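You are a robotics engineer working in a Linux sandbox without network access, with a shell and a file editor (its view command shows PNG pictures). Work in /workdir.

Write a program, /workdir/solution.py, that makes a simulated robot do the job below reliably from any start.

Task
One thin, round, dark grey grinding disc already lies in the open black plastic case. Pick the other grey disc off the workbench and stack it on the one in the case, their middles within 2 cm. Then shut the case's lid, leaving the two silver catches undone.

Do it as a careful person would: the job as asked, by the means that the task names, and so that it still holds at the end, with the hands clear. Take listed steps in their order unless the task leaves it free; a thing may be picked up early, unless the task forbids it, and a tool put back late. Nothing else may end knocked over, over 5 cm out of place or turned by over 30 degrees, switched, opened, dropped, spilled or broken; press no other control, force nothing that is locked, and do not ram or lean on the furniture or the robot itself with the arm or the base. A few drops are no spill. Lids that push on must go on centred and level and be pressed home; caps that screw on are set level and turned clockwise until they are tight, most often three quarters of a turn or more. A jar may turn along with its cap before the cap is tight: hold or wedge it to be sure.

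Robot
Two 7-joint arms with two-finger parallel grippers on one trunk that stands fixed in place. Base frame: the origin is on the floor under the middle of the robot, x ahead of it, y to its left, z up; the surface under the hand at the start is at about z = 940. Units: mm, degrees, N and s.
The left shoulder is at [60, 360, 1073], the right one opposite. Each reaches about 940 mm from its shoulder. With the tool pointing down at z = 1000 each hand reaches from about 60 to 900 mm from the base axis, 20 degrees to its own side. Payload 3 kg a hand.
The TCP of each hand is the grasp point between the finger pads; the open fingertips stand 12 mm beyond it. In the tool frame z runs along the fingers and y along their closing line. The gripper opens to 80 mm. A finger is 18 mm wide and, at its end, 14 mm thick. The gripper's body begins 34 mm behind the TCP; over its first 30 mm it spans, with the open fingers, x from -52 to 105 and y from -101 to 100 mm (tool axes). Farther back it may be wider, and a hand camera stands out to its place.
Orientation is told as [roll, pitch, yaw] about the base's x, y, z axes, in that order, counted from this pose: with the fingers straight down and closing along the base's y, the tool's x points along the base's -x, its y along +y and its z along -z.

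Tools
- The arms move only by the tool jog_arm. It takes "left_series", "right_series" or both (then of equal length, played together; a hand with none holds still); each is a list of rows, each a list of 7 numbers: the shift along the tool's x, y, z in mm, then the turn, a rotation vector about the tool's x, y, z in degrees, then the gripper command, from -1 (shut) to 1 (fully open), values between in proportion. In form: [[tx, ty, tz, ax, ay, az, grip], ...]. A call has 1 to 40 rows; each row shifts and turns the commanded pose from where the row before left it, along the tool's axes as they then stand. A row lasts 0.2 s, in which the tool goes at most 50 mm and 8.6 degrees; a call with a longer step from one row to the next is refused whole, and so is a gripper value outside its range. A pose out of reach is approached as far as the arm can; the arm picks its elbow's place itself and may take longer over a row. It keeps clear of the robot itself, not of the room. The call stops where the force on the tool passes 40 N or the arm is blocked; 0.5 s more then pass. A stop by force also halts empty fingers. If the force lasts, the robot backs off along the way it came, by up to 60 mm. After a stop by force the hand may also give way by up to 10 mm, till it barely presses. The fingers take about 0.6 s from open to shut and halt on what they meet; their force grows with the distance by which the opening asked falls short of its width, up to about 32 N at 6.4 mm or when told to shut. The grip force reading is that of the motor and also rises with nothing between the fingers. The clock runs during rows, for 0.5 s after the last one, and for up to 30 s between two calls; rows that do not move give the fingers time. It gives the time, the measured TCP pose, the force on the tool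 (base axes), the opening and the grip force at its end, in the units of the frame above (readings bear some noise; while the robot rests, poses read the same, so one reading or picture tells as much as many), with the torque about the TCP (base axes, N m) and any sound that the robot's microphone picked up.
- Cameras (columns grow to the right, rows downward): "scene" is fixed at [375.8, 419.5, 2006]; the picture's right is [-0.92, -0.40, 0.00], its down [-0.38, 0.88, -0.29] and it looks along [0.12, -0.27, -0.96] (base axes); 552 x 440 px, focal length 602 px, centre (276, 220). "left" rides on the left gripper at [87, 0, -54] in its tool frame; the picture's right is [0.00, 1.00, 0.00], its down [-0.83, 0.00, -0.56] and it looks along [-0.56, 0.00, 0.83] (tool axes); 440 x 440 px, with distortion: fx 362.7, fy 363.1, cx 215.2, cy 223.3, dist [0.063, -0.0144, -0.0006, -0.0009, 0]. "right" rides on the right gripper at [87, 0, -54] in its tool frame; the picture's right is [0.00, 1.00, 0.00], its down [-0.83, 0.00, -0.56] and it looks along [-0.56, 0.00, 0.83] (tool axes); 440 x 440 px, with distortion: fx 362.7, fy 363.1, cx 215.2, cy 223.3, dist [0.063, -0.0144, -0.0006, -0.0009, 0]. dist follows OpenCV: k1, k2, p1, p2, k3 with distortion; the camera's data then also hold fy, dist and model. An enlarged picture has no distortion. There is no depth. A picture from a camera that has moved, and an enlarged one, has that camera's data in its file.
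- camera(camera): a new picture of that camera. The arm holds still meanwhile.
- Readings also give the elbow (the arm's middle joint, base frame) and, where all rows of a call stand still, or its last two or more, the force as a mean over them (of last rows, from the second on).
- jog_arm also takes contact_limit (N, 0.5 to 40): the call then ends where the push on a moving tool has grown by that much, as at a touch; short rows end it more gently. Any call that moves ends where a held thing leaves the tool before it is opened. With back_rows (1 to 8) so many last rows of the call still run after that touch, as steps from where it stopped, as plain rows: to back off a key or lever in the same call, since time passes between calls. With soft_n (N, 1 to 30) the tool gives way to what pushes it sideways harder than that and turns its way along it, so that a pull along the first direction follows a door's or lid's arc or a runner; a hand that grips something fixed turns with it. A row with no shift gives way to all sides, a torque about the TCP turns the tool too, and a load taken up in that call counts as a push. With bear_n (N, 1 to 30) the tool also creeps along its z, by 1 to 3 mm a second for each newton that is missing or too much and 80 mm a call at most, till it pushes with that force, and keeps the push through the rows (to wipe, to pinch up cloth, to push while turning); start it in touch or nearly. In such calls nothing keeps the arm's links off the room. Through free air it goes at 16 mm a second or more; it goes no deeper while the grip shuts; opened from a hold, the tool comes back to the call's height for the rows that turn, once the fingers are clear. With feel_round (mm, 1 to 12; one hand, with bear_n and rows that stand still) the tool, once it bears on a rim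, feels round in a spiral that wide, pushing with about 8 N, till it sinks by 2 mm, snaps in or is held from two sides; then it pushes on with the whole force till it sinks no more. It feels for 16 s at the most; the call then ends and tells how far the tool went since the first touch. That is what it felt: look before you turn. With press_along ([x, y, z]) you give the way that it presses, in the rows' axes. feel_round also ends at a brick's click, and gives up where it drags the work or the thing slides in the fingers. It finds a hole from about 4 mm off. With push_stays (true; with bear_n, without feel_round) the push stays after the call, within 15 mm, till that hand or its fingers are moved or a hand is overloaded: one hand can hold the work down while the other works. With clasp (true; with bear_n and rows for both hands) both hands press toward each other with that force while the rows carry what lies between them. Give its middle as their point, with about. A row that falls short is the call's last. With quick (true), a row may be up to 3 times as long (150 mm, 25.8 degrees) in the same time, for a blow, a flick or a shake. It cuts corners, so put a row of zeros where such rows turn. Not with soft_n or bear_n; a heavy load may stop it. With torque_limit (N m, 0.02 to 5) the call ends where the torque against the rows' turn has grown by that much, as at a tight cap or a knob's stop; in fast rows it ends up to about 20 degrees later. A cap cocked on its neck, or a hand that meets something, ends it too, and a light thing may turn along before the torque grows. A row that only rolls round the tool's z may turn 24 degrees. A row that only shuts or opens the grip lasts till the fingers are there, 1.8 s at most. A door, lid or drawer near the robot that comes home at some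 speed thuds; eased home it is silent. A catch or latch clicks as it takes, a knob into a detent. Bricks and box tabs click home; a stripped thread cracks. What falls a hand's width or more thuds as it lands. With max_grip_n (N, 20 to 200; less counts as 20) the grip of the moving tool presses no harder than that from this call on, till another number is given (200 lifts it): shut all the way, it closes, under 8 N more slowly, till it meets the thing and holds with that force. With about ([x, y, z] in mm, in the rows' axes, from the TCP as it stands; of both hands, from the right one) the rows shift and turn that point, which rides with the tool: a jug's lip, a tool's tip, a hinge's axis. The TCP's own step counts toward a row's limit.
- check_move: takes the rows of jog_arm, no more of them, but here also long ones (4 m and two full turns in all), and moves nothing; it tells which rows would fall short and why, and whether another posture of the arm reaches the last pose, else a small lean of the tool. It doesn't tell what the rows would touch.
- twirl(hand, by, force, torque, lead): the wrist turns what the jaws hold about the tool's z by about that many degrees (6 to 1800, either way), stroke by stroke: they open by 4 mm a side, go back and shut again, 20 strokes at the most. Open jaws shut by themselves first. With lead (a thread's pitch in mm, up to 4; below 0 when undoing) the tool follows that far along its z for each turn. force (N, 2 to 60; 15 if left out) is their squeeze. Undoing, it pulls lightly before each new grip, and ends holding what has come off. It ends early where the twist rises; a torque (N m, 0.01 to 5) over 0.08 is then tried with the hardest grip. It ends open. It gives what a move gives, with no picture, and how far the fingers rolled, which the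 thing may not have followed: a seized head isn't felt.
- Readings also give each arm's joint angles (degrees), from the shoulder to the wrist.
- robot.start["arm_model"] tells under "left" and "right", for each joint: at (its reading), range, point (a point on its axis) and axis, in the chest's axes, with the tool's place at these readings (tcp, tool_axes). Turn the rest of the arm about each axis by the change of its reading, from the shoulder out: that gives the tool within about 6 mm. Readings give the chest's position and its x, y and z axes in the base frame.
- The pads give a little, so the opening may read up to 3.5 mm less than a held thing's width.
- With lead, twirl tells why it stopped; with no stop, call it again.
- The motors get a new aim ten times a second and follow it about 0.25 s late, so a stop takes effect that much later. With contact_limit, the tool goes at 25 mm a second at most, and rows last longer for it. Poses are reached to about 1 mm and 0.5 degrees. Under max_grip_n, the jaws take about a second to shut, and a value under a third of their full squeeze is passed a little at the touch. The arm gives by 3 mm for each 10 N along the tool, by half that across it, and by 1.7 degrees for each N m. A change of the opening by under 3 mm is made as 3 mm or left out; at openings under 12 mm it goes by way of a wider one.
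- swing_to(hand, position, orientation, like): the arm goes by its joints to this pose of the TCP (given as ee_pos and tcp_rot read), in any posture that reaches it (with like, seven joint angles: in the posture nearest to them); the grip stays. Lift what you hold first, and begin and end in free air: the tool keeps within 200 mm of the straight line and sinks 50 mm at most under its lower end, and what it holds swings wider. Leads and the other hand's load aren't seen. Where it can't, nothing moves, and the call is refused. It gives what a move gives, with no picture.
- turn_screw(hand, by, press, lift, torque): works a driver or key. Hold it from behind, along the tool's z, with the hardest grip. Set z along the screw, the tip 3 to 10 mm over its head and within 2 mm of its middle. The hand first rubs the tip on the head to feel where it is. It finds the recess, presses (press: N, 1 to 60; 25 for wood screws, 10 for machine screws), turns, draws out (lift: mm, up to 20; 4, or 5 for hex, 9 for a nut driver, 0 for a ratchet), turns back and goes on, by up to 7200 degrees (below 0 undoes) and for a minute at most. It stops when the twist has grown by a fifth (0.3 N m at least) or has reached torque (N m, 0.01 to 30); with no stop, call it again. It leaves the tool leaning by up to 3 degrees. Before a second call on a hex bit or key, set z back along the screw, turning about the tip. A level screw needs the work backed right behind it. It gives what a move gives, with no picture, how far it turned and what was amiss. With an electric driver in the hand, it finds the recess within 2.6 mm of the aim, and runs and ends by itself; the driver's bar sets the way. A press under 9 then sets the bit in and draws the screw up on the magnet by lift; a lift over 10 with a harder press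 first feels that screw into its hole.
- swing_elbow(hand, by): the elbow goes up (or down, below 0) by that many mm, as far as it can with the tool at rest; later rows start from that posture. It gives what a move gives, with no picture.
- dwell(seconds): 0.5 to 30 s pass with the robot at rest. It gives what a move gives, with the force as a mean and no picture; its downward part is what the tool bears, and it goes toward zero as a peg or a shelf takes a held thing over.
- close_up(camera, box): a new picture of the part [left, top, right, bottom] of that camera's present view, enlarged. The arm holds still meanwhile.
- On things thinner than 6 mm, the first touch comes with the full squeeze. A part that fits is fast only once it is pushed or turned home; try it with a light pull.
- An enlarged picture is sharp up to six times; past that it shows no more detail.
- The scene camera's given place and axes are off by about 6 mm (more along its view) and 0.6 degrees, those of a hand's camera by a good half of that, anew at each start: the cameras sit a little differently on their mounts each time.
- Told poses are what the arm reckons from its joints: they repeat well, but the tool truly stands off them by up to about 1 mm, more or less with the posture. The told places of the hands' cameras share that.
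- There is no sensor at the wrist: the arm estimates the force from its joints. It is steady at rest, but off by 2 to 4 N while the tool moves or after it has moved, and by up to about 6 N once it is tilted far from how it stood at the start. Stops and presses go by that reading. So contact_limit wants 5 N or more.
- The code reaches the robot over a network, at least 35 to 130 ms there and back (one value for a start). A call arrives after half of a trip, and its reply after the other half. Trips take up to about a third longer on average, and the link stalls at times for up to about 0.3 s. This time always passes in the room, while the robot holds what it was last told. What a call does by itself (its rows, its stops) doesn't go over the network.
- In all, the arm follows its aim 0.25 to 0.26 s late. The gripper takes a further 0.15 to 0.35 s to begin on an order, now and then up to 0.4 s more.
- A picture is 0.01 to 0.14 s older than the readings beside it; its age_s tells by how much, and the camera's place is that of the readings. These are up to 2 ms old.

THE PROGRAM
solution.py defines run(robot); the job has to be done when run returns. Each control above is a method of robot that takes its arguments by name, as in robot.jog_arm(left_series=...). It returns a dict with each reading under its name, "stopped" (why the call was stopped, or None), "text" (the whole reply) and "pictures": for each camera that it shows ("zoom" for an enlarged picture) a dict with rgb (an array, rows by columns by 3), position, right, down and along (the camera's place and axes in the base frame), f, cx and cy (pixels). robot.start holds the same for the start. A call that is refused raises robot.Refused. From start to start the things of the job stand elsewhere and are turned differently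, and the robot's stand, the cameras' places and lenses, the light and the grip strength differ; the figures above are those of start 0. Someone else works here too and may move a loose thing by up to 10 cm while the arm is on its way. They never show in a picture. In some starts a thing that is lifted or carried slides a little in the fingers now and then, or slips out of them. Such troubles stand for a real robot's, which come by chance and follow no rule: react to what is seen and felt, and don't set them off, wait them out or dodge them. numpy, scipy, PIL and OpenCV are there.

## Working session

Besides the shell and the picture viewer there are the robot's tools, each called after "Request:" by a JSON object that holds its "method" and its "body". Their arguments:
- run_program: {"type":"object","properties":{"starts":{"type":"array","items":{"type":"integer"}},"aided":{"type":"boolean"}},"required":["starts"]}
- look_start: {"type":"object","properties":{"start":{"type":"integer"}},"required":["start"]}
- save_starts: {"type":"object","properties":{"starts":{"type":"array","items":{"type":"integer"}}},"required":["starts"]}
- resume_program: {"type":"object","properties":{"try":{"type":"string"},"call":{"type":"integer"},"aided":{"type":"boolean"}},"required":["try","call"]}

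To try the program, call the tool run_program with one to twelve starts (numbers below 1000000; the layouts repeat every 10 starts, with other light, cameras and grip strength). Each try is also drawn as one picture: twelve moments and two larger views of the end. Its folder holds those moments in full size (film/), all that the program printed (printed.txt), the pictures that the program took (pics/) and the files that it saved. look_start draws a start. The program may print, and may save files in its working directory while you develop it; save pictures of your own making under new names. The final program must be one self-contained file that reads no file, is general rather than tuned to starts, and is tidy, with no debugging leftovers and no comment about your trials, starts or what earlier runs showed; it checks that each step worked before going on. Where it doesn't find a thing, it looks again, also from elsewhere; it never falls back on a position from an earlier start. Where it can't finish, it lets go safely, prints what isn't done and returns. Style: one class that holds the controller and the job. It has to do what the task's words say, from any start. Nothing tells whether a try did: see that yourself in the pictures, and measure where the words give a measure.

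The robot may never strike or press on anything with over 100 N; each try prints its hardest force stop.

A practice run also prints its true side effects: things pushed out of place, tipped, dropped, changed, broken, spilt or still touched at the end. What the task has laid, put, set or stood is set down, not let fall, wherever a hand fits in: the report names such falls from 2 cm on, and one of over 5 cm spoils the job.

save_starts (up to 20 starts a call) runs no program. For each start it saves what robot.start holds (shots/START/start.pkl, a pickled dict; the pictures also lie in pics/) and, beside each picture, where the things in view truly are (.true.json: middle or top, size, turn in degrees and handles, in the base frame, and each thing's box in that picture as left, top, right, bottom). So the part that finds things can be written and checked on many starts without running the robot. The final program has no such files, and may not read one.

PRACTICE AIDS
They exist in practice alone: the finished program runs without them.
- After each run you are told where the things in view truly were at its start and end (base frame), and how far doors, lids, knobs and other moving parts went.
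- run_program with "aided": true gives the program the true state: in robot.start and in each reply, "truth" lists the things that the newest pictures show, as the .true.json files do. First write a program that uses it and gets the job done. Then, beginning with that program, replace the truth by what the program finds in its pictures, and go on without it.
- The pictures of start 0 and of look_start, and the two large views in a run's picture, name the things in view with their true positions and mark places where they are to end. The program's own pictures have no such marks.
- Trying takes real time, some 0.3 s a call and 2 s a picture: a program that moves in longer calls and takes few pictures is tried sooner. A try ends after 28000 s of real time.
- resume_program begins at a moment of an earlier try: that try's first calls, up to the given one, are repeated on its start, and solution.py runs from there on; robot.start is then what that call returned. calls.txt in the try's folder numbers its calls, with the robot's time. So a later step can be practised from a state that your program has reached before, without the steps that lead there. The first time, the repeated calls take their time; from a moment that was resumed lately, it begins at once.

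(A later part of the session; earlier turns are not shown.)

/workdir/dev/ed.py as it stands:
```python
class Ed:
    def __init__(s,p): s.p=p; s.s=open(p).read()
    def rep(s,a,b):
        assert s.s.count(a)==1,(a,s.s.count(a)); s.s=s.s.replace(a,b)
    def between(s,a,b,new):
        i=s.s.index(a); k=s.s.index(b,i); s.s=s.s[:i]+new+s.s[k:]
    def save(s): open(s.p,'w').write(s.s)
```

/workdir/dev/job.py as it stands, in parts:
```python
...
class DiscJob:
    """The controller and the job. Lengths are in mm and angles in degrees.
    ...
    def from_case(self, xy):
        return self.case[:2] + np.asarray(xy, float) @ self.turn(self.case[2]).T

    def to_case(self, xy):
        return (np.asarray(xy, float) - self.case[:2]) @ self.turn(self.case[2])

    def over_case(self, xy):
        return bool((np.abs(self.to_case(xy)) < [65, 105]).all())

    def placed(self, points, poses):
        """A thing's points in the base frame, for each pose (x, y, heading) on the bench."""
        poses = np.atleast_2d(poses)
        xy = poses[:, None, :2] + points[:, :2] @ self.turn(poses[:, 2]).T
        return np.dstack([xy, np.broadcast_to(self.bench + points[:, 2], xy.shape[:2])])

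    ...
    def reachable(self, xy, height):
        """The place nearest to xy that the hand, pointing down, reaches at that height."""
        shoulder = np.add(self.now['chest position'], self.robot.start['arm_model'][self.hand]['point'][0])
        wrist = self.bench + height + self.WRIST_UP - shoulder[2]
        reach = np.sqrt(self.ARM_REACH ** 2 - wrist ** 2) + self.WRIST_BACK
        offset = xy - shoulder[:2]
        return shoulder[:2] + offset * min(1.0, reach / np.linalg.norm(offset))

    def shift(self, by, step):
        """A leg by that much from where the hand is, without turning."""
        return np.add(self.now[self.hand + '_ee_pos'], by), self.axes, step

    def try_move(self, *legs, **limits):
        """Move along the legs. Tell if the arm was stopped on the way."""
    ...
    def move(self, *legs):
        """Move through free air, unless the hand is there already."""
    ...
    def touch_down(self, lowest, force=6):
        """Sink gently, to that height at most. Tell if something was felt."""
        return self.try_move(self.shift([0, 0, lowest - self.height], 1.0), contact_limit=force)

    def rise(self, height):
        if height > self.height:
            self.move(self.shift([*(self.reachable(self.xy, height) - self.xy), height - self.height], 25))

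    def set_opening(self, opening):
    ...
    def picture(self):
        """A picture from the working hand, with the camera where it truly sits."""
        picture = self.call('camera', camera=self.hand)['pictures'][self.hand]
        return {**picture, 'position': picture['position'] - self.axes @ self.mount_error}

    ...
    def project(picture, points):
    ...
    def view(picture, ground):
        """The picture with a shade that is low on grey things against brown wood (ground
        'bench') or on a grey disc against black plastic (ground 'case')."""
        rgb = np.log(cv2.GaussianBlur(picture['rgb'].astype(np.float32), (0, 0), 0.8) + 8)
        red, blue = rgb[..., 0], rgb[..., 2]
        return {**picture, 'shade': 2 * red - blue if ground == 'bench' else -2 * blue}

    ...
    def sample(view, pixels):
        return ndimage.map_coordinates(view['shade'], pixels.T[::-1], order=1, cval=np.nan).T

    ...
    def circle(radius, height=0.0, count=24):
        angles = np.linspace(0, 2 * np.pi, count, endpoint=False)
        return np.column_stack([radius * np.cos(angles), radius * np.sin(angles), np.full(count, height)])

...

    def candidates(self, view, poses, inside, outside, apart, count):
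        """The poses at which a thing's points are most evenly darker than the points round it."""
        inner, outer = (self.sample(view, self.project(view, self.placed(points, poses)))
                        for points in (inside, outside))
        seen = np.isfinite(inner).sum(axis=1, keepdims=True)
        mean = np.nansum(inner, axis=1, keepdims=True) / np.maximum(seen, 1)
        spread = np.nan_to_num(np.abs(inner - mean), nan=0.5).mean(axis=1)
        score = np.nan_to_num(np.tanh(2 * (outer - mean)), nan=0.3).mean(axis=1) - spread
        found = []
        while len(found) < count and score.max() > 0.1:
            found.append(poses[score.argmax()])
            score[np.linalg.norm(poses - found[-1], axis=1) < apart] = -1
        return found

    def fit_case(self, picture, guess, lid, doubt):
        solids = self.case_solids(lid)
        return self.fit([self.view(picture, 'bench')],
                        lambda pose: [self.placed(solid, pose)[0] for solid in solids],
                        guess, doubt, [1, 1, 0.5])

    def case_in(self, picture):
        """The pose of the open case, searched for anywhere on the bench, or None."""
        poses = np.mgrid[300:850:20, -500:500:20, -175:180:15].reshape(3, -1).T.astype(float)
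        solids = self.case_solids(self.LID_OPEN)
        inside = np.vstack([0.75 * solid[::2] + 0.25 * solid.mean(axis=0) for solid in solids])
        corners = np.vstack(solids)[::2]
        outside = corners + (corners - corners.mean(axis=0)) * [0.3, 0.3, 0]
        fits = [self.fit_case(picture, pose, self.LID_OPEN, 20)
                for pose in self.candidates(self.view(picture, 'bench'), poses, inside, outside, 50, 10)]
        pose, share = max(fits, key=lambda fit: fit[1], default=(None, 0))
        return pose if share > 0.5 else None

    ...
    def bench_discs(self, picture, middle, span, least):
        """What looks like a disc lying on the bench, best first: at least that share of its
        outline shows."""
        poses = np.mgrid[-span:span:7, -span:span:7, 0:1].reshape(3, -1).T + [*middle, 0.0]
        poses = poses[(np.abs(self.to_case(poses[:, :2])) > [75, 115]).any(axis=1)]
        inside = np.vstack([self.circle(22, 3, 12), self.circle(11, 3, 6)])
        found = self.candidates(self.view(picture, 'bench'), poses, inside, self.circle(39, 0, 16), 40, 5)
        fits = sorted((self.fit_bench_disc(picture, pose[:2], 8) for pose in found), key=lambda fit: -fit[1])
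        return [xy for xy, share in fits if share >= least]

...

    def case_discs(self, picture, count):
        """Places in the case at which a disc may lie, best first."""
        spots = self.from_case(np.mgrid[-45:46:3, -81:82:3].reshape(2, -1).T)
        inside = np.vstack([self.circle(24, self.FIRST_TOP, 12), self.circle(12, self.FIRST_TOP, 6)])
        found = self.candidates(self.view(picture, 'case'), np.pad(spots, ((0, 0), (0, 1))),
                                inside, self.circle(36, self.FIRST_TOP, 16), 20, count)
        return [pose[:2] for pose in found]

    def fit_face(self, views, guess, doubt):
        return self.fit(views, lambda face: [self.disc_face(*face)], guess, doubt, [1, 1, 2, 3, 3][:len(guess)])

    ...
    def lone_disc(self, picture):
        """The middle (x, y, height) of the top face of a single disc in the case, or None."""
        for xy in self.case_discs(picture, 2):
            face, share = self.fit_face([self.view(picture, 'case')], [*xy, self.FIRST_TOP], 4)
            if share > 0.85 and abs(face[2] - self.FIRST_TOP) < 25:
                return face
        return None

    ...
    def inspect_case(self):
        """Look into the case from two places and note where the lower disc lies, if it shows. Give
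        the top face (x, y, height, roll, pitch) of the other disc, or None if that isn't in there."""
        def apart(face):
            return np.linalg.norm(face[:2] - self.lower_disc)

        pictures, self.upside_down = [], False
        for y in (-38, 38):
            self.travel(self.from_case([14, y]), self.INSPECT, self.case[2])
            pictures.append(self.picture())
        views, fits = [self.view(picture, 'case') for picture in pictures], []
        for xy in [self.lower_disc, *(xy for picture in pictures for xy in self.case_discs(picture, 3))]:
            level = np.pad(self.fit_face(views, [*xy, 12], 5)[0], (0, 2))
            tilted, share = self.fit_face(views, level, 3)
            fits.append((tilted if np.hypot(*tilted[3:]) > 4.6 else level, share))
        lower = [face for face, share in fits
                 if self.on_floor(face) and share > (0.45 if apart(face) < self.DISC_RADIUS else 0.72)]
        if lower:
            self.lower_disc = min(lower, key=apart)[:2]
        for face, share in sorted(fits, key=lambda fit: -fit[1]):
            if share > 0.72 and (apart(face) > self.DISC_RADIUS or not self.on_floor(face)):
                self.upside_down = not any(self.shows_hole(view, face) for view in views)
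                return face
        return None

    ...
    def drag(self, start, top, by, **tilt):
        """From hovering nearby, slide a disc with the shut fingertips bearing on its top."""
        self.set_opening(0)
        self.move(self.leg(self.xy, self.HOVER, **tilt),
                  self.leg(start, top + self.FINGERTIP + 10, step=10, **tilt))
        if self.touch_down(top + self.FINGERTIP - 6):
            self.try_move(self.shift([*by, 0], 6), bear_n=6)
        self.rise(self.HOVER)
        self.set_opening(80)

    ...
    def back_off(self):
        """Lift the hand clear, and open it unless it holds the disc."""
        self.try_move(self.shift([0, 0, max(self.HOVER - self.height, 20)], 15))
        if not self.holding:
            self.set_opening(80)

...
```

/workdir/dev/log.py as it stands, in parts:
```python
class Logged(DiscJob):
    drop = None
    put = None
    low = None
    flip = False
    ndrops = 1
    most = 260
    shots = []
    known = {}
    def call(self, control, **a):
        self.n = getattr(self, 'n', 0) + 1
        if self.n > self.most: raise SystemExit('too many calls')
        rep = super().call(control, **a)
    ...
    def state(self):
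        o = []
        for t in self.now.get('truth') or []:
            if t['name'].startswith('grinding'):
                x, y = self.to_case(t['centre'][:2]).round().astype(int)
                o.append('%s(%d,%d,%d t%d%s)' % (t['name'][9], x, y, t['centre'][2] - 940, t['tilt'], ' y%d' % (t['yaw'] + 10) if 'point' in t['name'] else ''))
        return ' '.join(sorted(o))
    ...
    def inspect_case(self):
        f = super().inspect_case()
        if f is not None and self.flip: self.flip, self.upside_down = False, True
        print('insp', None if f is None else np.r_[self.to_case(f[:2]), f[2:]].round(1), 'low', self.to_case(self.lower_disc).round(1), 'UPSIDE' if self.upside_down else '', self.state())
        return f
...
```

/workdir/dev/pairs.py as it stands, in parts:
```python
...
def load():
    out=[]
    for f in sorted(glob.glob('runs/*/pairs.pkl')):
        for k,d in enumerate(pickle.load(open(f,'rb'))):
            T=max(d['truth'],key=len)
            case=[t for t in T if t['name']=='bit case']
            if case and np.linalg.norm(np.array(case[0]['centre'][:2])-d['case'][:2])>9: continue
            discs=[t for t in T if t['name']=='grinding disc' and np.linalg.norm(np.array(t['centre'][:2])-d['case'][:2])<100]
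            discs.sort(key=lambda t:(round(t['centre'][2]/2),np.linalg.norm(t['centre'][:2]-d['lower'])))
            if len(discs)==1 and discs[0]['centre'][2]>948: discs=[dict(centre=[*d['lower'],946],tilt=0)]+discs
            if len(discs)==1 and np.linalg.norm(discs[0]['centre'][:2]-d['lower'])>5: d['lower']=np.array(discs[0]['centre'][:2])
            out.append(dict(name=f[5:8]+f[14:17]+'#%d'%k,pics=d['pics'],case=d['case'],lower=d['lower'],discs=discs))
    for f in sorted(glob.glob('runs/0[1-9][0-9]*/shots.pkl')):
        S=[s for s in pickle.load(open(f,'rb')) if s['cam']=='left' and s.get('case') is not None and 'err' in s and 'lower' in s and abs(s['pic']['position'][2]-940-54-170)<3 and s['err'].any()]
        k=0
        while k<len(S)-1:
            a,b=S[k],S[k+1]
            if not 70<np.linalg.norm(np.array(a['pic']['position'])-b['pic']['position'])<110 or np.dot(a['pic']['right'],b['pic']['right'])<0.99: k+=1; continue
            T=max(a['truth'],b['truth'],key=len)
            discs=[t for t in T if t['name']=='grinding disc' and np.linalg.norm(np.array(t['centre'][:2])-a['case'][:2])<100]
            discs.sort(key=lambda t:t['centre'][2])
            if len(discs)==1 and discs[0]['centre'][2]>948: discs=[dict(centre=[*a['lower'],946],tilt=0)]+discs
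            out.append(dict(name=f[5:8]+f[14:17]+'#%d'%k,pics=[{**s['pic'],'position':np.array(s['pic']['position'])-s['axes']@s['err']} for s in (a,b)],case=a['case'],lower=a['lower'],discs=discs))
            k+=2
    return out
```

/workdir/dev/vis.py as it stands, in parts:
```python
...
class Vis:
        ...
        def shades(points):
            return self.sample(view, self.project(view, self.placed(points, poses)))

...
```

Request:
{"method": "run_program", "body": {"starts": [190,191,194,195], "aided": true}}

```text
start 190: the program ran to its end; ended at 387 s after 245 calls; force stops 0; side effects: none; picture: runs/033_start190/film.png
truly, at the start (base frame, mm): grinding disc middle [660.0, 464.0, 942.0], turned 163.0 degrees; grinding disc middle [495.0, 95.0, 946.0], turned 180.0 degrees; bit case lid middle [599.0, 117.0, 1054.0], turned to 110.0 degrees (shut 0.0, open 110.0); right catch of the bit case middle [408.0, 48.0, 970.0], turned to 70.0 degrees (shut 0.0, open 70.0); left catch of the bit case middle [444.0, 248.0, 970.0], turned to 70.0 degrees (shut 0.0, open 70.0); brown paper middle [412.0, -80.0, 941.0], its own corners [[446.0, 23.0, 940.0], [361.0, 16.0, 940.0], [378.0, -183.0, 940.0], [463.0, -176.0, 940.0]], 100% lying open; bit case middle [500.0, 135.0, 967.0], turned -100.0 degrees; grinding point middle [504.0, 165.0, 951.0], turned -10.0 degrees; grinding point middle [509.0, 194.0, 951.0], turned -10.0 degrees
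truly, at the end (base frame, mm): grinding disc middle [487.0, 74.0, 951.0], turned 146.0 degrees; bit case lid middle [498.0, 133.0, 1009.0], turned to -0.0 degrees (shut 0.0, open 110.0); bit case middle [499.0, 133.0, 967.0], turned -100.0 degrees; right catch of the bit case middle [408.0, 46.0, 970.0], turned to 70.0 degrees (shut 0.0, open 70.0); left catch of the bit case middle [443.0, 246.0, 970.0], turned to 70.0 degrees (shut 0.0, open 70.0); brown paper middle [412.0, -80.0, 941.0], its own corners [[446.0, 23.0, 940.0], [361.0, 16.0, 940.0], [378.0, -183.0, 940.0], [463.0, -176.0, 940.0]], 100% lying open; rag middle [571.0, -297.0, 954.0], its own corners [[580.0, -276.0, 941.0], [488.0, -247.0, 941.0], [577.0, -405.0, 941.0], [700.0, -310.0, 941.0]], 27% lying open
truly, parts that move: bit case lid turns from 0 (shut) to 110 (open) degrees: 110 at the start, -0 to 110 on the way, -0 at the end; right catch of the bit case turns from 0 (shut) to 70 (open) degrees: 70 at the start, 70 to 70 on the way, 70 at the end; left catch of the bit case turns from 0 (shut) to 70 (open) degrees: 70 at the start, 70 to 70 on the way, 70 at the end; radio volume knob turns from 0 (shut) to 270 (open) degrees: 0 at the start, 0 to 0 on the way, 0 at the end; radio tuning knob turns from 0 (shut) to 270 (open) degrees: 0 at the start, 0 to 0 on the way, 0 at the end
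,11 t0 y0)
incase True 23.5 58.1
LOW [-21. -31.]
insp [-25.3 -29.3  14.2  -4.1  -7.9] low [  2.5 -39.7]  d(-25,-29,11 t10) d(3,-39,6 t0) p(0,32,11 t0 y0) p(0,61,11 t0 y0)
drag [-16. -33.] [28. -8.]
insp [-25.3 -29.4  14.3  -3.6  -8.5] low [  2.5 -39.7]  d(-25,-29,11 t10) d(3,-39,6 t0) p(0,32,11 t0 y0) p(0,61,11 t0 y0)
drag [-16. -33.] [28. -8.]
insp [-25.2 -29.1  14.1  -4.1  -7.8] low [  2.5 -39.7]  d(-25,-28,11 t10) d(3,-39,6 t0) p(0,32,11 t0 y0) p(0,61,11 t0 y0)
drag [-16. -33.] [28. -8.]
insp [-25.2 -29.2  13.9  -3.9  -8.2] low [  2.5 -39.7]  d(-25,-28,11 t9) d(3,-40,6 t0) p(0,32,11 t0 y0) p(0,61,11 t0 y0)
drag [-16. -33.] [28. -8.]
insp [-25.3 -29.1  13.6  -4.2  -8.4] low [  4.2 -40.3]  d(-25,-28,11 t9) d(4,-39,6 t0) p(0,32,11 t0 y0) p(0,61,11 t0 y0)
drag [-14. -33.] [30. -8.]
insp [-25.2 -29.1  13.2  -4.2  -8.8] low [  4.8 -40.3]  d(-25,-28,11 t9) d(4,-39,6 t0) p(0,32,11 t0 y0) p(0,61,11 t0 y0)
drag [-14. -33.] [30. -8.]
insp [-25.2 -29.1  14.   -3.3  -7.5] low [  4.6 -40.3]  d(-25,-28,11 t9) d(4,-39,6 t0) p(0,32,11 t0 y0) p(0,61,11 t0 y0)
drag [-14. -33.] [30. -8.]
insp [-25.2 -28.8  13.4  -4.4  -8.1] low [  4.8 -40.2]  d(-25,-28,11 t9) d(4,-39,6 t0) p(0,32,11 t0 y0) p(0,61,11 t0 y0)
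drag [-14. -33.] [30. -8.]
insp [-25.3 -28.3  14.   -3.8  -6.3] low [  4.3 -39.6]  d(-25,-28,11 t9) d(4,-39,6 t0) p(0,32,11 t0 y0) p(0,61,11 t0 y0)
drag [-14. -32.] [30. -9.]
insp [  4.3 -37.3  14.5   0.    0. ] low [  4.3 -39.6]  d(4,-36,11 t0) d(5,-39,6 t0) p(0,32,11 t0 y0) p(0,61,11 t0 y0)
incase True 23.9 58.1
LOW [-17.  40.]
insp [-18.8  36.7  13.4   1.3 -11. ] low [  4.2 -39.7]  d(-18,38,12 t11) d(5,-39,6 t0) p(0,61,11 t0 y0) p(1,35,11 t0 y5)
incase True 22.6 58.1
LOW [10. 16.]
insp [22.  19.1 14.9 12.4 -3.8] low [  4.4 -39.8]  d(22,20,15 t16) d(5,-39,6 t0) p(0,61,11 t0 y0) p(2,36,12 t4 y8)
drag [  4. -40.] [ -7. -23.]
Trying again: the disc does not get onto the other one.
insp [22.  18.9 15.4 12.3 -2.9] low [ -2.1 -61.2]  d(-3,-61,6 t0) d(22,19,15 t16) p(0,61,11 t0 y0) p(2,36,12 t4 y8)
drag [16. 19.] [-6. -0.]
insp [16.6 18.1 14.3 11.4 -3. ] low [ -2.2 -61.1]  d(-3,-61,6 t0) d(17,19,14 t15) p(-3,37,12 t4 y8) p(0,61,11 t0 y0)
incase True 25.1 58.1
insp [ -2.2 -43.   14.3   0.    0. ] low [ -2.  -62.1]  d(-3,-43,11 t0) d(-3,-61,6 t0) p(-1,60,11 t0 y0) p(-4,36,11 t0 y9)
drag [ -2. -43.] [  0. -19.]
insp [ -1.2 -61.4  14.2   0.    0. ] low [ -2.  -62.1]  d(-2,-61,11 t0) d(-2,-62,6 t0) p(-1,60,11 t0 y0) p(-4,36,11 t0 y9)
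Done: the disc is stacked and the lid is shut.

start 191: the program ran to its end; ended at 232 s after 181 calls; force stops 0; side effects: none; picture: runs/033_start191/film.png
truly, at the start (base frame, mm): grinding disc middle [598.0, 312.0, 942.0], turned 115.0 degrees; grinding disc middle [445.0, 95.0, 946.0], turned 180.0 degrees; bit case lid middle [549.0, 117.0, 1054.0], turned to 110.0 degrees (shut 0.0, open 110.0); left catch of the bit case middle [394.0, 248.0, 970.0], turned to 70.0 degrees (shut 0.0, open 70.0); right catch of the bit case middle [358.0, 48.0, 970.0], turned to 70.0 degrees (shut 0.0, open 70.0); bit case middle [450.0, 135.0, 967.0], turned -100.0 degrees; grinding point middle [454.0, 165.0, 951.0], turned -10.0 degrees; brown paper middle [362.0, -80.0, 941.0], its own corners [[396.0, 23.0, 940.0], [311.0, 16.0, 940.0], [328.0, -183.0, 940.0], [413.0, -176.0, 940.0]], 100% lying open; grinding point middle [459.0, 194.0, 951.0], turned -10.0 degrees; rag middle [521.0, -297.0, 954.0], its own corners [[530.0, -276.0, 941.0], [439.0, -247.0, 941.0], [527.0, -404.0, 941.0], [650.0, -310.0, 941.0]], 27% lying open
truly, at the end (base frame, mm): grinding disc middle [446.0, 95.0, 946.0], turned 180.0 degrees; bit case lid middle [549.0, 117.0, 1054.0], turned to 110.0 degrees (shut 0.0, open 110.0); rag middle [521.0, -297.0, 954.0], its own corners [[530.0, -276.0, 941.0], [439.0, -247.0, 941.0], [527.0, -404.0, 941.0], [650.0, -310.0, 941.0]], 27% lying open; radio volume knob middle [941.0, 98.0, 996.0], turned to 0.0 degrees (shut 0.0, open 270.0); radio tuning knob middle [941.0, 51.0, 996.0], turned to 0.0 degrees (shut 0.0, open 270.0); radio middle [992.0, 150.0, 1036.0], turned -90.0 degrees; bit case middle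 [450.0, 135.0, 967.0], turned -100.0 degrees; wooden mallet middle [880.0, -70.0, 970.0], turned -98.0 degrees; squeeze bottle middle [625.0, -570.0, 1060.0], turned -180.0 degrees; brown paper middle [362.0, -80.0, 941.0], its own corners [[396.0, 23.0, 940.0], [311.0, 16.0, 940.0], [328.0, -183.0, 940.0], [413.0, -176.0, 940.0]], 100% lying open; right catch of the bit case middle [358.0, 48.0, 970.0], turned to 70.0 degrees (shut 0.0, open 70.0)
truly, parts that move: bit case lid turns from 0 (shut) to 110 (open) degrees: 110 at the start, 110 to 110 on the way, 110 at the end; left catch of the bit case turns from 0 (shut) to 70 (open) degrees: 70 at the start, 70 to 70 on the way, 70 at the end; right catch of the bit case turns from 0 (shut) to 70 (open) degrees: 70 at the start, 70 to 70 on the way, 70 at the end; radio volume knob turns from 0 (shut) to 270 (open) degrees: 0 at the start, 0 to 0 on the way, 0 at the end; radio tuning knob turns from 0 (shut) to 270 (open) degrees: 0 at the start, 0 to 0 on the way, 0 at the end
calib True [-0.9  0.2  0.5] case [449.6 133.6  -9.3] lower [446.4  95.3]
bench [121. 206.] -> [118. 201.] 
bench [118. 201.] -> [121. 201.] HELD [0.7 2. ] yaw -84
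LOW [-28. -35.]
insp [-29.6 -35.1  13.6  -1.4  -7.6] low [  3.1 -38.4]  d(-30,-35,11 t9) d(2,-39,6 t0) p(-1,32,11 t0 y0) p(-1,61,11 t0 y0)
drag [-17. -36.] [33. -2.]
insp [-26.  -34.3  13.5  -5.   11.9] low [  3.4 -38.2]  d(-31,-35,11 t9) d(2,-39,6 t0) p(-1,32,11 t0 y0) p(-1,61,11 t0 y0)
incase True 22.4 58.1
LOW [-28. -26.]
insp [-30.3 -20.1  11.8  -5.   -8.7] low [  3.7 -38.6]  d(-32,-20,10 t8) d(2,-39,6 t0) p(-1,32,11 t0 y0) p(-1,61,11 t0 y0)
drag [-18. -29.] [ 34. -17.]
insp [  2.9 -36.   14.6   0.    0. ] low [  3.7 -38.6]  d(1,-37,11 t0) d(3,-39,6 t0) p(-1,32,11 t0 y0) p(-1,61,11 t0 y0)
incase True 23.6 57.8
LOW [-29.  -1.]
insp None low [  4.1 -38.4]  d(-31,0,9 t6) d(3,-39,6 t0) p(-1,32,11 t0 y-1) p(-1,61,11 t0 y0)
search d(-31,0,9 t6) d(3,-39,6 t0) p(-1,32,11 t0 y-1) p(-1,61,11 t0 y0)
Trying again: the loose disc is not to be seen.
insp None low [  5.8 -39.6]  d(-29,-1,9 t6) d(5,-40,6 t0) p(1,31,11 t0 y-1) p(1,60,11 t0 y0)
search d(-29,-1,9 t6) d(5,-40,6 t0) p(1,31,11 t0 y-1) p(1,60,11 t0 y0)
Trying again: the loose disc is not to be seen.
insp None low [  5.1 -38.9]  d(-30,0,9 t6) d(4,-39,6 t0) p(0,31,11 t0 y-1) p(0,61,11 t0 y0)
search d(-30,0,9 t6) d(4,-39,6 t0) p(0,31,11 t0 y-1) p(0,61,11 t0 y0)
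Not done: stack the disc and shut the lid; the loose disc is not to be seen.

start 194: the program ran to its end; ended at 233 s after 148 calls; force stops 0; side effects: none; picture: runs/033_start194/film.png
truly, at the start (base frame, mm): grinding disc middle [521.0, 316.0, 942.0], turned 79.0 degrees; grinding disc middle [445.0, 95.0, 946.0], turned 180.0 degrees; bit case lid middle [549.0, 117.0, 1054.0], turned to 110.0 degrees (shut 0.0, open 110.0); right catch of the bit case middle [358.0, 48.0, 970.0], turned to 70.0 degrees (shut 0.0, open 70.0); left catch of the bit case middle [394.0, 248.0, 970.0], turned to 70.0 degrees (shut 0.0, open 70.0); bit case middle [450.0, 135.0, 967.0], turned -100.0 degrees; brown paper middle [362.0, -80.0, 941.0], its own corners [[396.0, 23.0, 940.0], [311.0, 16.0, 940.0], [328.0, -183.0, 940.0], [413.0, -176.0, 940.0]], 100% lying open; grinding point middle [454.0, 165.0, 951.0], turned -10.0 degrees; grinding point middle [459.0, 194.0, 951.0], turned -10.0 degrees
truly, at the end (base frame, mm): grinding disc middle [445.0, 94.0, 951.0], turned 160.0 degrees; bit case lid middle [449.0, 135.0, 1009.0], turned to -0.0 degrees (shut 0.0, open 110.0); bit case middle [450.0, 135.0, 967.0], turned -100.0 degrees; right catch of the bit case middle [358.0, 48.0, 970.0], turned to 70.0 degrees (shut 0.0, open 70.0); left catch of the bit case middle [394.0, 248.0, 970.0], turned to 70.0 degrees (shut 0.0, open 70.0); brown paper middle [362.0, -80.0, 941.0], its own corners [[396.0, 23.0, 940.0], [311.0, 16.0, 940.0], [328.0, -183.0, 940.0], [413.0, -176.0, 940.0]], 100% lying open; rag middle [521.0, -297.0, 954.0], its own corners [[530.0, -276.0, 941.0], [439.0, -247.0, 941.0], [527.0, -404.0, 941.0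], [650.0, -310.0, 941.0]], 27% lying open
truly, parts that move: bit case lid turns from 0 (shut) to 110 (open) degrees: 110 at the start, -0 to 110 on the way, -0 at the end; right catch of the bit case turns from 0 (shut) to 70 (open) degrees: 70 at the start, 70 to 70 on the way, 70 at the end; left catch of the bit case turns from 0 (shut) to 70 (open) degrees: 70 at the start, 70 to 70 on the way, 70 at the end; radio volume knob turns from 0 (shut) to 270 (open) degrees: 0 at the start, 0 to 0 on the way, 0 at the end; radio tuning knob turns from 0 (shut) to 270 (open) degrees: 0 at the start, 0 to 0 on the way, 0 at the end
calib True [ 2.8  0.4 -6. ] case [451.9 134.5  -9.9] lower [446.8  95.3]
bench [ 37. 188.] -> [ 39. 191.] HELD [-0.   0.7] yaw -95
LOW [-27. -35.]
insp [-27.3 -33.3  12.3  -3.7  -7.4] low [  3.1 -40. ]  d(-30,-33,11 t9) d(0,-40,6 t0) p(-3,30,11 t0 y0) p(-3,60,11 t0 y0)
drag [-16. -36.] [30. -4.]
insp [  4.  -37.3  12.9   0.    0. ] low [  3.1 -40. ]  d(0,-40,6 t0) d(2,-38,11 t0) p(-3,30,11 t0 y0) p(-3,60,11 t0 y0)
incase True 21.4 58.1
LOW [-11.  -7.]
insp [-13.6  -2.4  11.   -6.3  -3.8] low [  2.7 -40.3]  d(-16,-3,10 t7) d(0,-40,6 t0) p(-3,30,11 t0 y0) p(-3,60,11 t0 y0)
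drag [ -6. -21.] [ 16. -35.]
insp [  2.9 -35.1  13.4   0.    0. ] low [  2.7 -40.3]  d(0,-41,6 t0) d(1,-36,11 t0) p(-3,30,11 t0 y-1) p(-3,60,11 t0 y0)
incase True 23.4 58.0
LOW [-26.  -1.]
insp [-28.5   0.2   9.9  -4.5  -3. ] low [  3.1 -40.6]  d(-31,0,9 t6) d(0,-41,6 t0) p(-3,31,11 t0 y-3) p(-3,60,11 t0 y0)
drag [-16. -16.] [ 32. -37.]
insp [  2.9 -37.3  13.8   0.    0. ] low [  3.1 -40.6]  d(0,-37,11 t0) d(1,-41,6 t0) p(-3,31,11 t0 y-3) p(-3,60,11 t0 y0)
incase True 23.0 58.0
LOW [11. -8.]
insp [10.2 -5.5 12.3 -8.2  1.4] low [  3.6 -40.9]  d(1,-41,6 t0) d(8,-6,11 t8) p(-3,31,11 t0 y-3) p(-3,60,11 t0 y0)
drag [  7. -21.] [ -7. -31.]
insp [  4.6 -36.7  13.4   0.    0. ] low [  3.6 -40.9]  d(1,-42,6 t0) d(2,-37,11 t0) p(-3,31,11 t0 y-3) p(-3,60,11 t0 y0)
incase True 23.0 58.0
insp [  3.  -40.6  12.8   0.    0. ] low [  3.6 -40.9]  d(0,-41,11 t0) d(1,-42,6 t0) p(-3,31,11 t0 y-3) p(-3,60,11 t0 y0)
Done: the disc is stacked and the lid is shut.

start 195: the program ran to its end; ended at 228 s after 151 calls; force stops 0; side effects: none; picture: runs/033_start195/film.png
truly, at the start (base frame, mm): grinding disc middle [713.0, 404.0, 942.0], turned 140.0 degrees; grinding disc middle [445.0, 145.0, 946.0], turned 180.0 degrees; bit case lid middle [550.0, 167.0, 1054.0], turned to 110.0 degrees (shut 0.0, open 110.0); right catch of the bit case middle [358.0, 98.0, 970.0], turned to 70.0 degrees (shut 0.0, open 70.0); left catch of the bit case middle [394.0, 298.0, 970.0], turned to 70.0 degrees (shut 0.0, open 70.0); brown paper middle [362.0, -30.0, 941.0], its own corners [[396.0, 73.0, 940.0], [311.0, 66.0, 940.0], [328.0, -133.0, 940.0], [413.0, -126.0, 940.0]], 100% lying open; bit case middle [450.0, 185.0, 967.0], turned -100.0 degrees; grinding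 point middle [459.0, 244.0, 951.0], turned -10.0 degrees; grinding point middle [454.0, 215.0, 951.0], turned -10.0 degrees
truly, at the end (base frame, mm): grinding disc middle [427.0, 118.0, 951.0], turned -129.0 degrees; bit case lid middle [449.0, 184.0, 1009.0], turned to -0.0 degrees (shut 0.0, open 110.0); bit case middle [450.0, 184.0, 967.0], turned -100.0 degrees; right catch of the bit case middle [358.0, 96.0, 970.0], turned to 70.0 degrees (shut 0.0, open 70.0); left catch of the bit case middle [393.0, 297.0, 970.0], turned to 70.0 degrees (shut 0.0, open 70.0); brown paper middle [362.0, -30.0, 941.0], its own corners [[396.0, 73.0, 940.0], [311.0, 66.0, 940.0], [328.0, -133.0, 940.0], [413.0, -126.0, 940.0]], 100% lying open; rag middle [521.0, -247.0, 954.0], its own corners [[530.0, -226.0, 941.0], [438.0, -197.0, 941.0], [527.0, -355.0, 941.0], [650.0, -260.0, 941.0]], 27% lying open; squeeze bottle middle [625.0, -520.0, 1060.0], turned 180.0 degrees
truly, parts that move: bit case lid turns from 0 (shut) to 110 (open) degrees: 110 at the start, -0 to 110 on the way, -0 at the end; right catch of the bit case turns from 0 (shut) to 70 (open) degrees: 70 at the start, 70 to 70 on the way, 70 at the end; left catch of the bit case turns from 0 (shut) to 70 (open) degrees: 70 at the start, 70 to 70 on the way, 70 at the end; radio volume knob turns from 0 (shut) to 270 (open) degrees: 0 at the start, 0 to 0 on the way, 0 at the end; radio tuning knob turns from 0 (shut) to 270 (open) degrees: 0 at the start, 0 to 0 on the way, 0 at the end
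calib True [-0.6 -2.5  6. ] case [448.9 183.8 -10.3] lower [444.4 145.2]
bench [222. 260.] -> [219. 266.] HELD [-0.1  1.3] yaw -10
  t 40.8 at [  3. 148.] 76.4  the held thing left the tool; the comma
LOW [-30. -33.]
bench [ 12. 206.] -> [ 14. 207.] HELD [-0.4  1.2] yaw -80
  t 58.1 at [  7. 172.] 75.8  the held thing left the tool; the comma
LOW [-32. -23.]
bench [ 13. 205.] -> [ 15. 207.] HELD [-0.2  1. ] yaw -80
  t 73.6 at [  4. 165.] 75.8  the held thing left the tool; the comma
LOW [-31.   3.]
bench [  9. 195.] -> [ 11. 195.] HELD [0.1 0.6] yaw -90
LOW [16. 31.]
insp [31.4 13.7 12.1  9.6 -3.2] low [  3.1 -39.2]  d(3,-39,6 t0) d(31,13,14 t14) p(3,60,11 t0 y-2) p(4,33,12 t6 y7)
drag [  3. -39.] [-12. -22.]
insp [30.8 13.7 13.8 10.3 -2.1] low [ -8.4 -59.5]  d(-8,-60,6 t0) d(31,13,14 t14) p(3,60,11 t0 y-2) p(4,33,12 t6 y7)
drag [16. 14.] [-15.  -0.]
insp [17.  12.4 13.5  9.9 -1.7] low [ -8.6 -59.8]  d(-8,-60,6 t0) d(17,12,14 t14) p(-9,33,13 t10 y8) p(3,60,11 t0 y-2)
drag [ -9. -60.] [-3. -8.]
insp [16.9 12.4 13.8  9.3 -1.2] low [-10.9 -67.1]  d(-11,-67,6 t0) d(17,12,14 t14) p(-9,33,13 t10 y8) p(3,60,11 t0 y-2)
incase True 23.5 58.5
insp [ -9.8 -41.6  12.9   0.    0. ] low [-10.2 -67.9]  d(-10,-68,6 t0) d(-9,-42,11 t0) p(-10,34,11 t0 y2) p(4,59,11 t0 y-2)
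drag [-10. -42.] [ -0. -26.]
insp [-10.2 -68.9  12.3   0.    0. ] low [-10.2 -67.9]  d(-10,-69,11 t0) d(-10,-69,6 t0) p(-10,34,11 t0 y2) p(4,59,11 t0 y-2)
Done: the disc is stacked and the lid is shut.
```

```bash
cd /workdir && sed -i 's/if not 70</if not 60</' dev/pairs.py && cat > dev/t17.py <<'E'
import sys,time,numpy as np,cv2
sys.path.insert(0,'dev')
from pairs import load
from job import DiscJob
from PIL import Image
np.set_printoptions(suppress=True,precision=1,linewidth=200)
class R: start={}
ims=[]
for d in load():
    if d['name'] not in sys.argv[1:]: continue
    j=DiscJob(R()); j.case=d['case']; j.lower_disc=d['lower']; pictures=d['pics']
    views = [j.view(p, 'case') for p in pictures]
    print(d['name'],[j.to_case(x['centre'][:2]) for x in d['discs']])
    for xy in [np.array(d['discs'][1]['centre'][:2]), *(xy for p in pictures for xy in j.case_discs(p, 3))]:
        level = np.pad(j.fit_face(views, [*xy, 12], 5)[0], (0, 2))
        tilted, share = j.fit_face(views, level, 3)
        print(j.to_case(xy), j.to_case(tilted[:2]), tilted[2:], round(share,2))
    ims.append(np.hstack([p['rgb'][:260] for p in pictures]))
Image.fromarray(np.vstack(ims).astype('uint8')).save('dev/v.png')
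E
python dev/t17.py '033191#2' '033191#8' '033194#8'
```

```text
033191#2 [array([  1.7, -38.9]), array([-31.3, -35.2])]
[-31.3 -35.2] [-29.7 -34.9] [13.1 -1.4 -8.7] 0.82
[  3. -33.] [  3.4 -38.1] [ 8.  -3.2 -1.8] 0.7
[-15.  63.] [-18.9  68.5] [16.4 14.1  5.1] 0.21
[-21. -33.] [-26.  -34.3] [13.5 -5.  11.9] 0.76
[  3. -33.] [  3.4 -38.1] [ 8.  -3.2 -1.8] 0.7
[-18.  66.] [-19.8  68.8] [17.8  6.5  1.4] 0.22
[ 3. 72.] [-8.8 68.8] [ 15.6  21.  -13.2] 0.27
033191#8 [array([  2.7, -38.7]), array([-31.1,   0.3])]
[-31.1   0.3] [-29.9   1.1] [11.4 -6.2 -4.4] 0.79
[  3. -33.] [  4.1 -38.4] [ 8.8 -0.6  0.2] 0.79
[-12.  -6.] [-10.4  -4.2] [ 16.8   0.3 -19. ] 0.16
[-6. 63.] [-10.3  67.5] [16.9 17.5 -4.3] 0.24
[  9. -39.] [  4.1 -38.4] [ 8.7 -0.6  0.2] 0.79
[-18.  66.] [-10.5  67.2] [17.6 19.9 -5. ] 0.22
[ 6. 72.] [-11.4  65. ] [26.7 25.6 -4.7] 0.24
```

View /workdir/dev/v.png

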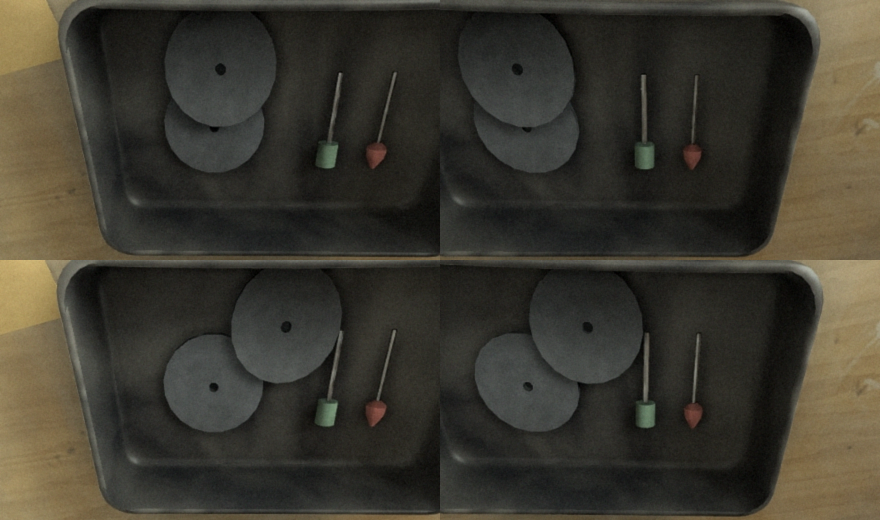

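```bash
cd /workdir && python - <<'E'
import sys; sys.path.insert(0,'dev')
from ed import Ed
e=Ed('dev/job.py')
e.between("    def candidates(self","    def fit_case","""    def shades(self, view, points, poses):
        return self.sample(view, self.project(view, self.placed(points, poses)))

    @staticmethod
    def peaks(poses, score, apart, count):
        \"\"\"The poses with the best scores that lie that far apart.\"\"\"
        found = []
        while len(found) < count and score.max() > 0.1:
            found.append(poses[score.argmax()])
            score[np.linalg.norm(poses - found[-1], axis=1) < apart] = -1
        return found

    def candidates(self, picture, poses, inside, outside, apart, count):
        \"\"\"The poses at which a thing's points are most evenly darker than the bench round it.\"\"\"
        view = self.view(picture, 'bench')
        inner, outer = self.shades(view, inside, poses), self.shades(view, outside, poses)
        seen = np.isfinite(inner).sum(axis=1, keepdims=True)
        mean = np.nansum(inner, axis=1, keepdims=True) / np.maximum(seen, 1)
        spread = np.nan_to_num(np.abs(inner - mean), nan=0.5).mean(axis=1)
        score = np.nan_to_num(np.tanh(2 * (outer - mean)), nan=0.3).mean(axis=1) - spread
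        return self.peaks(poses, score, apart, count)

""")
e.rep("self.candidates(self.view(picture, 'bench'), poses, inside, outside, 50, 10)","self.candidates(picture, poses, inside, outside, 50, 10)")
e.rep("self.candidates(self.view(picture, 'bench'), poses, inside, self.circle(39, 0, 16), 40, 5)","self.candidates(picture, poses, inside, self.circle(39, 0, 16), 40, 5)")
e.between("    def case_discs(self","    def fit_face","""    def case_discs(self, view, count):
        \"\"\"Places in the case at which a disc may lie: those with the most of its rim showing.\"\"\"
        spots = self.from_case(np.mgrid[-44:45:2, -80:81:2].reshape(2, -1).T)
        inner, outer = (self.shades(view, self.circle(self.DISC_RADIUS + side, 12), np.pad(spots, ((0, 0), (0, 1))))
                        for side in (-3, 3))
        return self.peaks(spots, np.nan_to_num(np.clip(outer - inner, 0, 0.6)).mean(axis=1), 12, count)

""")
e.rep("""        for xy in self.case_discs(picture, 2):
            face, share = self.fit_face([self.view(picture, 'case')], [*xy, self.FIRST_TOP], 4)""","""        view = self.view(picture, 'case')
        for xy in self.case_discs(view, 3):
            face, share = self.fit_face([view], [*xy, self.FIRST_TOP], 4)""")
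e.rep("""        pictures, self.upside_down = [], False
""","""        views, fits, self.upside_down = [], [], False
""")
e.rep("""            pictures.append(self.picture())
        views, fits = [self.view(picture, 'case') for picture in pictures], []
        for xy in [self.lower_disc, *(xy for picture in pictures for xy in self.case_discs(picture, 3))]:""","""            views.append(self.view(self.picture(), 'case'))
        for xy in [self.lower_disc, *(xy for view in views for xy in self.case_discs(view, 3))]:""")
e.rep("if self.touch_down(top + self.FINGERTIP - 6):","if self.touch_down(top + self.FINGERTIP - 12):")
e.save()
E
sed -i 's/for p in pictures for xy in j.case_discs(p, 3)/for p in views for xy in j.case_discs(p, 3)/' dev/t16.py dev/t17.py; python dev/t16.py; python dev/t13.py; ls dev
```

```text
292
0 0.69 0.76 032188#6 (6,-35,9 t0) (-27,-48,14 t172)
0 0.7 0.76 033191#2 (2,-39,9 t0) (-31,-35,14 t9)
0.72 0.69 0.31 032188#4 (6,-37,9 t0) (-27,-49,14 t172)
0.76 0.66 0.2 032192#2 (3,-37,9 t0) (-30,-36,14 t171)
0.78 0.8 0.32 033191#10 (5,-40,9 t0) (-29,-1,12 t6)
0.79 0.79 0.25 033191#12 (4,-39,9 t0) (-30,0,12 t6)
0.8 0.79 0.35 033191#8 (3,-39,9 t0) (-31,0,12 t6)
0.82 0.68 0.34 033191#4 (2,-39,9 t0) (-32,-20,13 t8)
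0.82 0.7 0.37 033191#0 (2,-39,9 t0) (-30,-35,14 t9)
0.82 0.82 0.3 030187#6 (3,-64,9 t0) (4,-64,14 t0)
0.82 0.97 0.34 029176#20 (-11,12,9 t0) (-18,-70,9 t0)
0.82 0.97 0.42 029176#16 (-10,15,9 t0) (-18,-70,9 t0)
0.82 0.97 0.43 029176#22 (-11,12,9 t0) (-18,-70,9 t0)
0.82 0.97 0.47 029176#10 (-10,19,9 t0) (-18,-70,9 t0)
false
1.0 0.6 1.0 026154#10 (9,-32,9 t0) (11,-18,14 t0)
0 0.69 0.76 032188#6 (6,-35,9 t0) (-27,-48,14 t172)
0 0.7 0.76 033191#2 (2,-39,9 t0) (-31,-35,14 t9)
0.99 0.84 0.65 029177#0 (1,-38,9 t0) (-3,16,18 t12)
0.95 0.96 0.57 026153#3 (2,-41,9 t0) (1,18,9 t0)
1.0 1.0 0.55 017127#99 (2,-26,9 t0)
0.94 0.94 0.53 026153#4 (2,-41,9 t0) (1,17,9 t0)
1.0 1.0 0.52 017127#117 (2,-26,9 t0)
1.0 0.99 0.52 029176#2 (-8,25,9 t0) (3,-36,9 t0)
0.83 0.98 0.52 029176#12 (-10,19,9 t0) (-18,-70,9 t0)
1.0 0.86 0.51 026157#5 (27,-76,9 t0) (-16,-15,9 t0)
1.0 0.61 0.51 027161#8 (1,-54,9 t0) (1,-37,14 t0)
270 292 1.545111756993152
BAD 026156#3 (-1,-36,9 t0) (16,20,9 t0) | low [16. 19.] up [ -1. -38.] [8. 0. 0.] drag [10. 19.] by [ 6. 47.]
BAD 023200#2 (1,-41,9 t0) (3,-44,14 t0) | low [  4. -43.] up [  5. -44.] [13.  0.  0.] drag [  5. -44.] by [-0.  7.]
BAD 023200#4 (1,-42,9 t0) (3,-46,14 t0) | low [  5. -44.] up [  5. -46.] [14.  0.  0.] drag [  5. -46.] by [0. 9.]
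BAD 023200#6 (2,-43,9 t0) (3,-47,14 t0) | low [  4. -46.] up [  5. -47.] [13.  0.  0.] drag [  5. -47.] by [-0. 10.]
BAD 023200#8 (0,-41,9 t0) (3,-37,14 t0) | low [  4. -47.] up [  5. -37.] [13.  0.  0.] grip
BAD 023200#10 (1,-41,9 t0) (3,-37,14 t0) | low [  5. -37.] up [  5. -37.] [13.  0.  0.] grip
BAD 029176#2 (-8,25,9 t0) (3,-36,9 t0) | low [  3. -39.] up [-8. 22.] [8. 0. 0.] drag [ -3. -39.] by [ 19. -27.]
BAD 029176#4 (-9,23,9 t0) (-18,-70,9 t0) | low [-19. -73.] up [-8. 20.] [8. 0. 0.] drag [-25. -68.] by [41.  7.]
BAD 029176#6 (-10,19,9 t0) (-18,-70,9 t0) | low [-19. -73.] up [-9. 16.] [8. 0. 0.] drag [-25. -68.] by [41.  7.]
BAD 029176#8 (-10,19,9 t0) (-18,-70,9 t0) | low [-19. -73.] up [-9. 16.] [8. 0. 0.] drag [-25. -68.] by [41.  7.]
BAD 029176#10 (-10,19,9 t0) (-18,-70,9 t0) | low [-19. -73.] up [-9. 16.] [7. 0. 0.] drag [-25. -68.] by [41.  7.]
BAD 029176#12 (-10,19,9 t0) (-18,-70,9 t0) | low [-19. -73.] up [-9. 16.] [7. 0. 0.] drag [-25. -68.] by [41.  7.]
BAD 029176#14 (-10,15,9 t0) (-18,-70,9 t0) | low [-18. -73.] up [-10.  12.] [8. 0. 0.] drag [-24. -68.] by [40.  7.]
BAD 029176#16 (-10,15,9 t0) (-18,-70,9 t0) | low [-18. -73.] up [-9. 11.] [7. 0. 0.] drag [-24. -68.] by [40.  7.]
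BAD 029176#18 (-10,15,9 t0) (-18,-70,9 t0) | low [-18. -73.] up [-10.  12.] [7. 0. 0.] drag [-24. -68.] by [40.  7.]
BAD 029176#20 (-11,12,9 t0) (-18,-70,9 t0) | low [-18. -73.] up [-10.   9.] [7. 0. 0.] drag [-24. -68.] by [40.  7.]
BAD 029176#22 (-11,12,9 t0) (-18,-70,9 t0) | low [-19. -73.] up [-10.   8.] [7. 0. 0.] drag [-25. -68.] by [41.  7.]
BAD 029176#25 (-11,12,9 t0) (-18,-70,9 t0) | low [-18. -73.] up [-10.   8.] [8. 0. 0.] drag [-24. -68.] by [40.  7.]
BAD 030186#2 (-1,-39,9 t0) (-2,-39,14 t0) | low [  3. -39.] up [  2. -40.] [13.  0.  0.] grip
BAD 032188#4 (6,-37,9 t0) (-27,-49,14 t172) | low [  8. -38.] up [-23. -50.] [13. -7.  5.] drag [-23. -50.] by [-0.  9.]
BAD 032188#6 (6,-35,9 t0) (-27,-48,14 t172) | low [  8. -38.] up [-22. -49.] [11. -5.  3.] drag [-15. -45.] by [31. 12.]
BAD 033191#2 (2,-39,9 t0) (-31,-35,14 t9) | low [  3. -38.] up [-26. -34.] [13. -5. 12.] grip
aid.py
base.py
e1.py
e2.py
e3.py
e4.py
e5.py
e6.py
e7.py
e8.py
ed.py
gather.py
gather2.py
geo.py
job.py
job_v0.py
job_v1.py
job_v2.py
log.py
mk.py
pairs.py
post.py
probe.py
short.py
t1.py
t10.py
t11.py
t12.py
t13.py
t14.py
t15.py
t16.py
t17.py
t18.py
t2.py
t3.py
t4.py
t5.py
t6.py
t7.py
t8.py
t9.py
v.png
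vis.py
```

```bash
cd /workdir && python - <<'E'
import sys; sys.path.insert(0,'dev')
from ed import Ed
e=Ed('dev/job.py')
e.rep("(0.45 if apart(face) < self.DISC_RADIUS else 0.72)","(0.45 if apart(face) < self.DISC_RADIUS else 0.66)")
e.rep("if share > 0.72 and (apart","if share > 0.66 and (apart")
e.save()
E
python dev/t17.py '026154#10'
cat > dev/t19.py <<'E'
import sys,pickle,glob,numpy as np
sys.path.insert(0,'dev')
from job import DiscJob
class R: start={}
j=DiscJob(R()); out=[]
for f in sorted(glob.glob('runs/*/shots.pkl')):
    S=[s for s in pickle.load(open(f,'rb')) if s['cam']=='left' and s.get('case') is not None and 'err' in s and not s['err'].any() and abs(s['pic']['position'][2]-1164)<6]
    for s in S[:2]:
        j.case=s['case']; v=j.view(s['pic'],'case')
        fits=[j.fit_face([v],[*xy,9],4) for xy in j.case_discs(v,3)]
        T=[t for t in s['truth'] if t['name']=='grinding disc' and j.over_case(t['centre'][:2])][0]
        out.append((round(fits[0][1],2),round(np.linalg.norm(fits[0][0][:2]-T['centre'][:2]),1),round(fits[0][0][2],1),f[5:17]))
print(len(out),sorted(out)[:5],sorted(out,key=lambda o:-o[1])[:4])
E
python dev/t19.py
```

```text
026154#10 [array([  8.9, -31.9]), array([ 10.5, -18.4])]
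[ 10.5 -18.4] [ 11.5 -16.8] [13.2 -0.9 -0.3] 1.0
[ 14. -18.] [ 11.5 -16.8] [13.2 -0.9 -0.3] 1.0
[  8. -32.] [ 11.5 -16.8] [13.2 -0.9 -0.4] 1.0
[-12. -66.] [-11.4 -64.1] [ 9.9 -3.5  3. ] 0.18
[ 14. -16.] [ 11.5 -16.8] [13.2 -0.9 -0.4] 1.0
[  8. -28.] [  9.3 -30. ] [ 8.  -1.3  0.1] 0.6
[-10.  70.] [-11.8  68.7] [7.8 9.  0.4] 0.27
78 [(np.float64(1.0), np.float64(0.7), np.float64(8.1), '019_start149'), (np.float64(1.0), np.float64(0.7), np.float64(8.6), '030_start182'), (np.float64(1.0), np.float64(0.9), np.float64(10.6), '030_start183'), (np.float64(1.0), np.float64(1.3), np.float64(6.4), '033_start190'), (np.float64(1.0), np.float64(1.4), np.float64(5.6), '029_start176')] [(np.float64(1.0), np.float64(7.8), np.float64(14.3), '029_start177'), (np.float64(1.0), np.float64(7.7), np.float64(3.9), '031_start188'), (np.float64(1.0), np.float64(7.6), np.float64(4.0), '032_start188'), (np.float64(1.0), np.float64(7.0), np.float64(7.2), '029_start174')]
```

```bash
cd /workdir && python - <<'E'
import sys; sys.path.insert(0,'dev')
from ed import Ed
e=Ed('dev/job.py')
e.rep("""    def rise(self, height):
        if height > self.height:
            self.move(self.shift([*(self.reachable(self.xy, height) - self.xy), height - self.height], 25))
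""","""    def leg_up(self, height):
        return self.shift([*(self.reachable(self.xy, height) - self.xy), height - self.height], 25)

    def rise(self, height):
        if height > self.height:
            self.move(self.leg_up(height))
""")
e.rep("self.try_move(self.shift([0, 0, max(self.HOVER - self.height, 20)], 15))","self.try_move(self.leg_up(max(self.HOVER, self.height + 20)))")
e.save()
e=Ed('dev/log.py')
e.rep("if f is not None and self.flip:","if f is not None and self.flip and self.puts > len(self.low or []):")
e.rep("""            if t['name'].startswith('grinding'):""","""            if t['name'].startswith('grinding disc') or t['name'].startswith('grinding') and (t['tilt'] > 10 or abs(t['yaw'] + 10) > 10):""")
e.save()
E
cat dev/job.py dev/log.py | sed 's/^    low = None/    low = [(-42,5,-32,-24)]/; s/^    flip = False/    flip = True/' > solution.py
```

```text
(no output)
```

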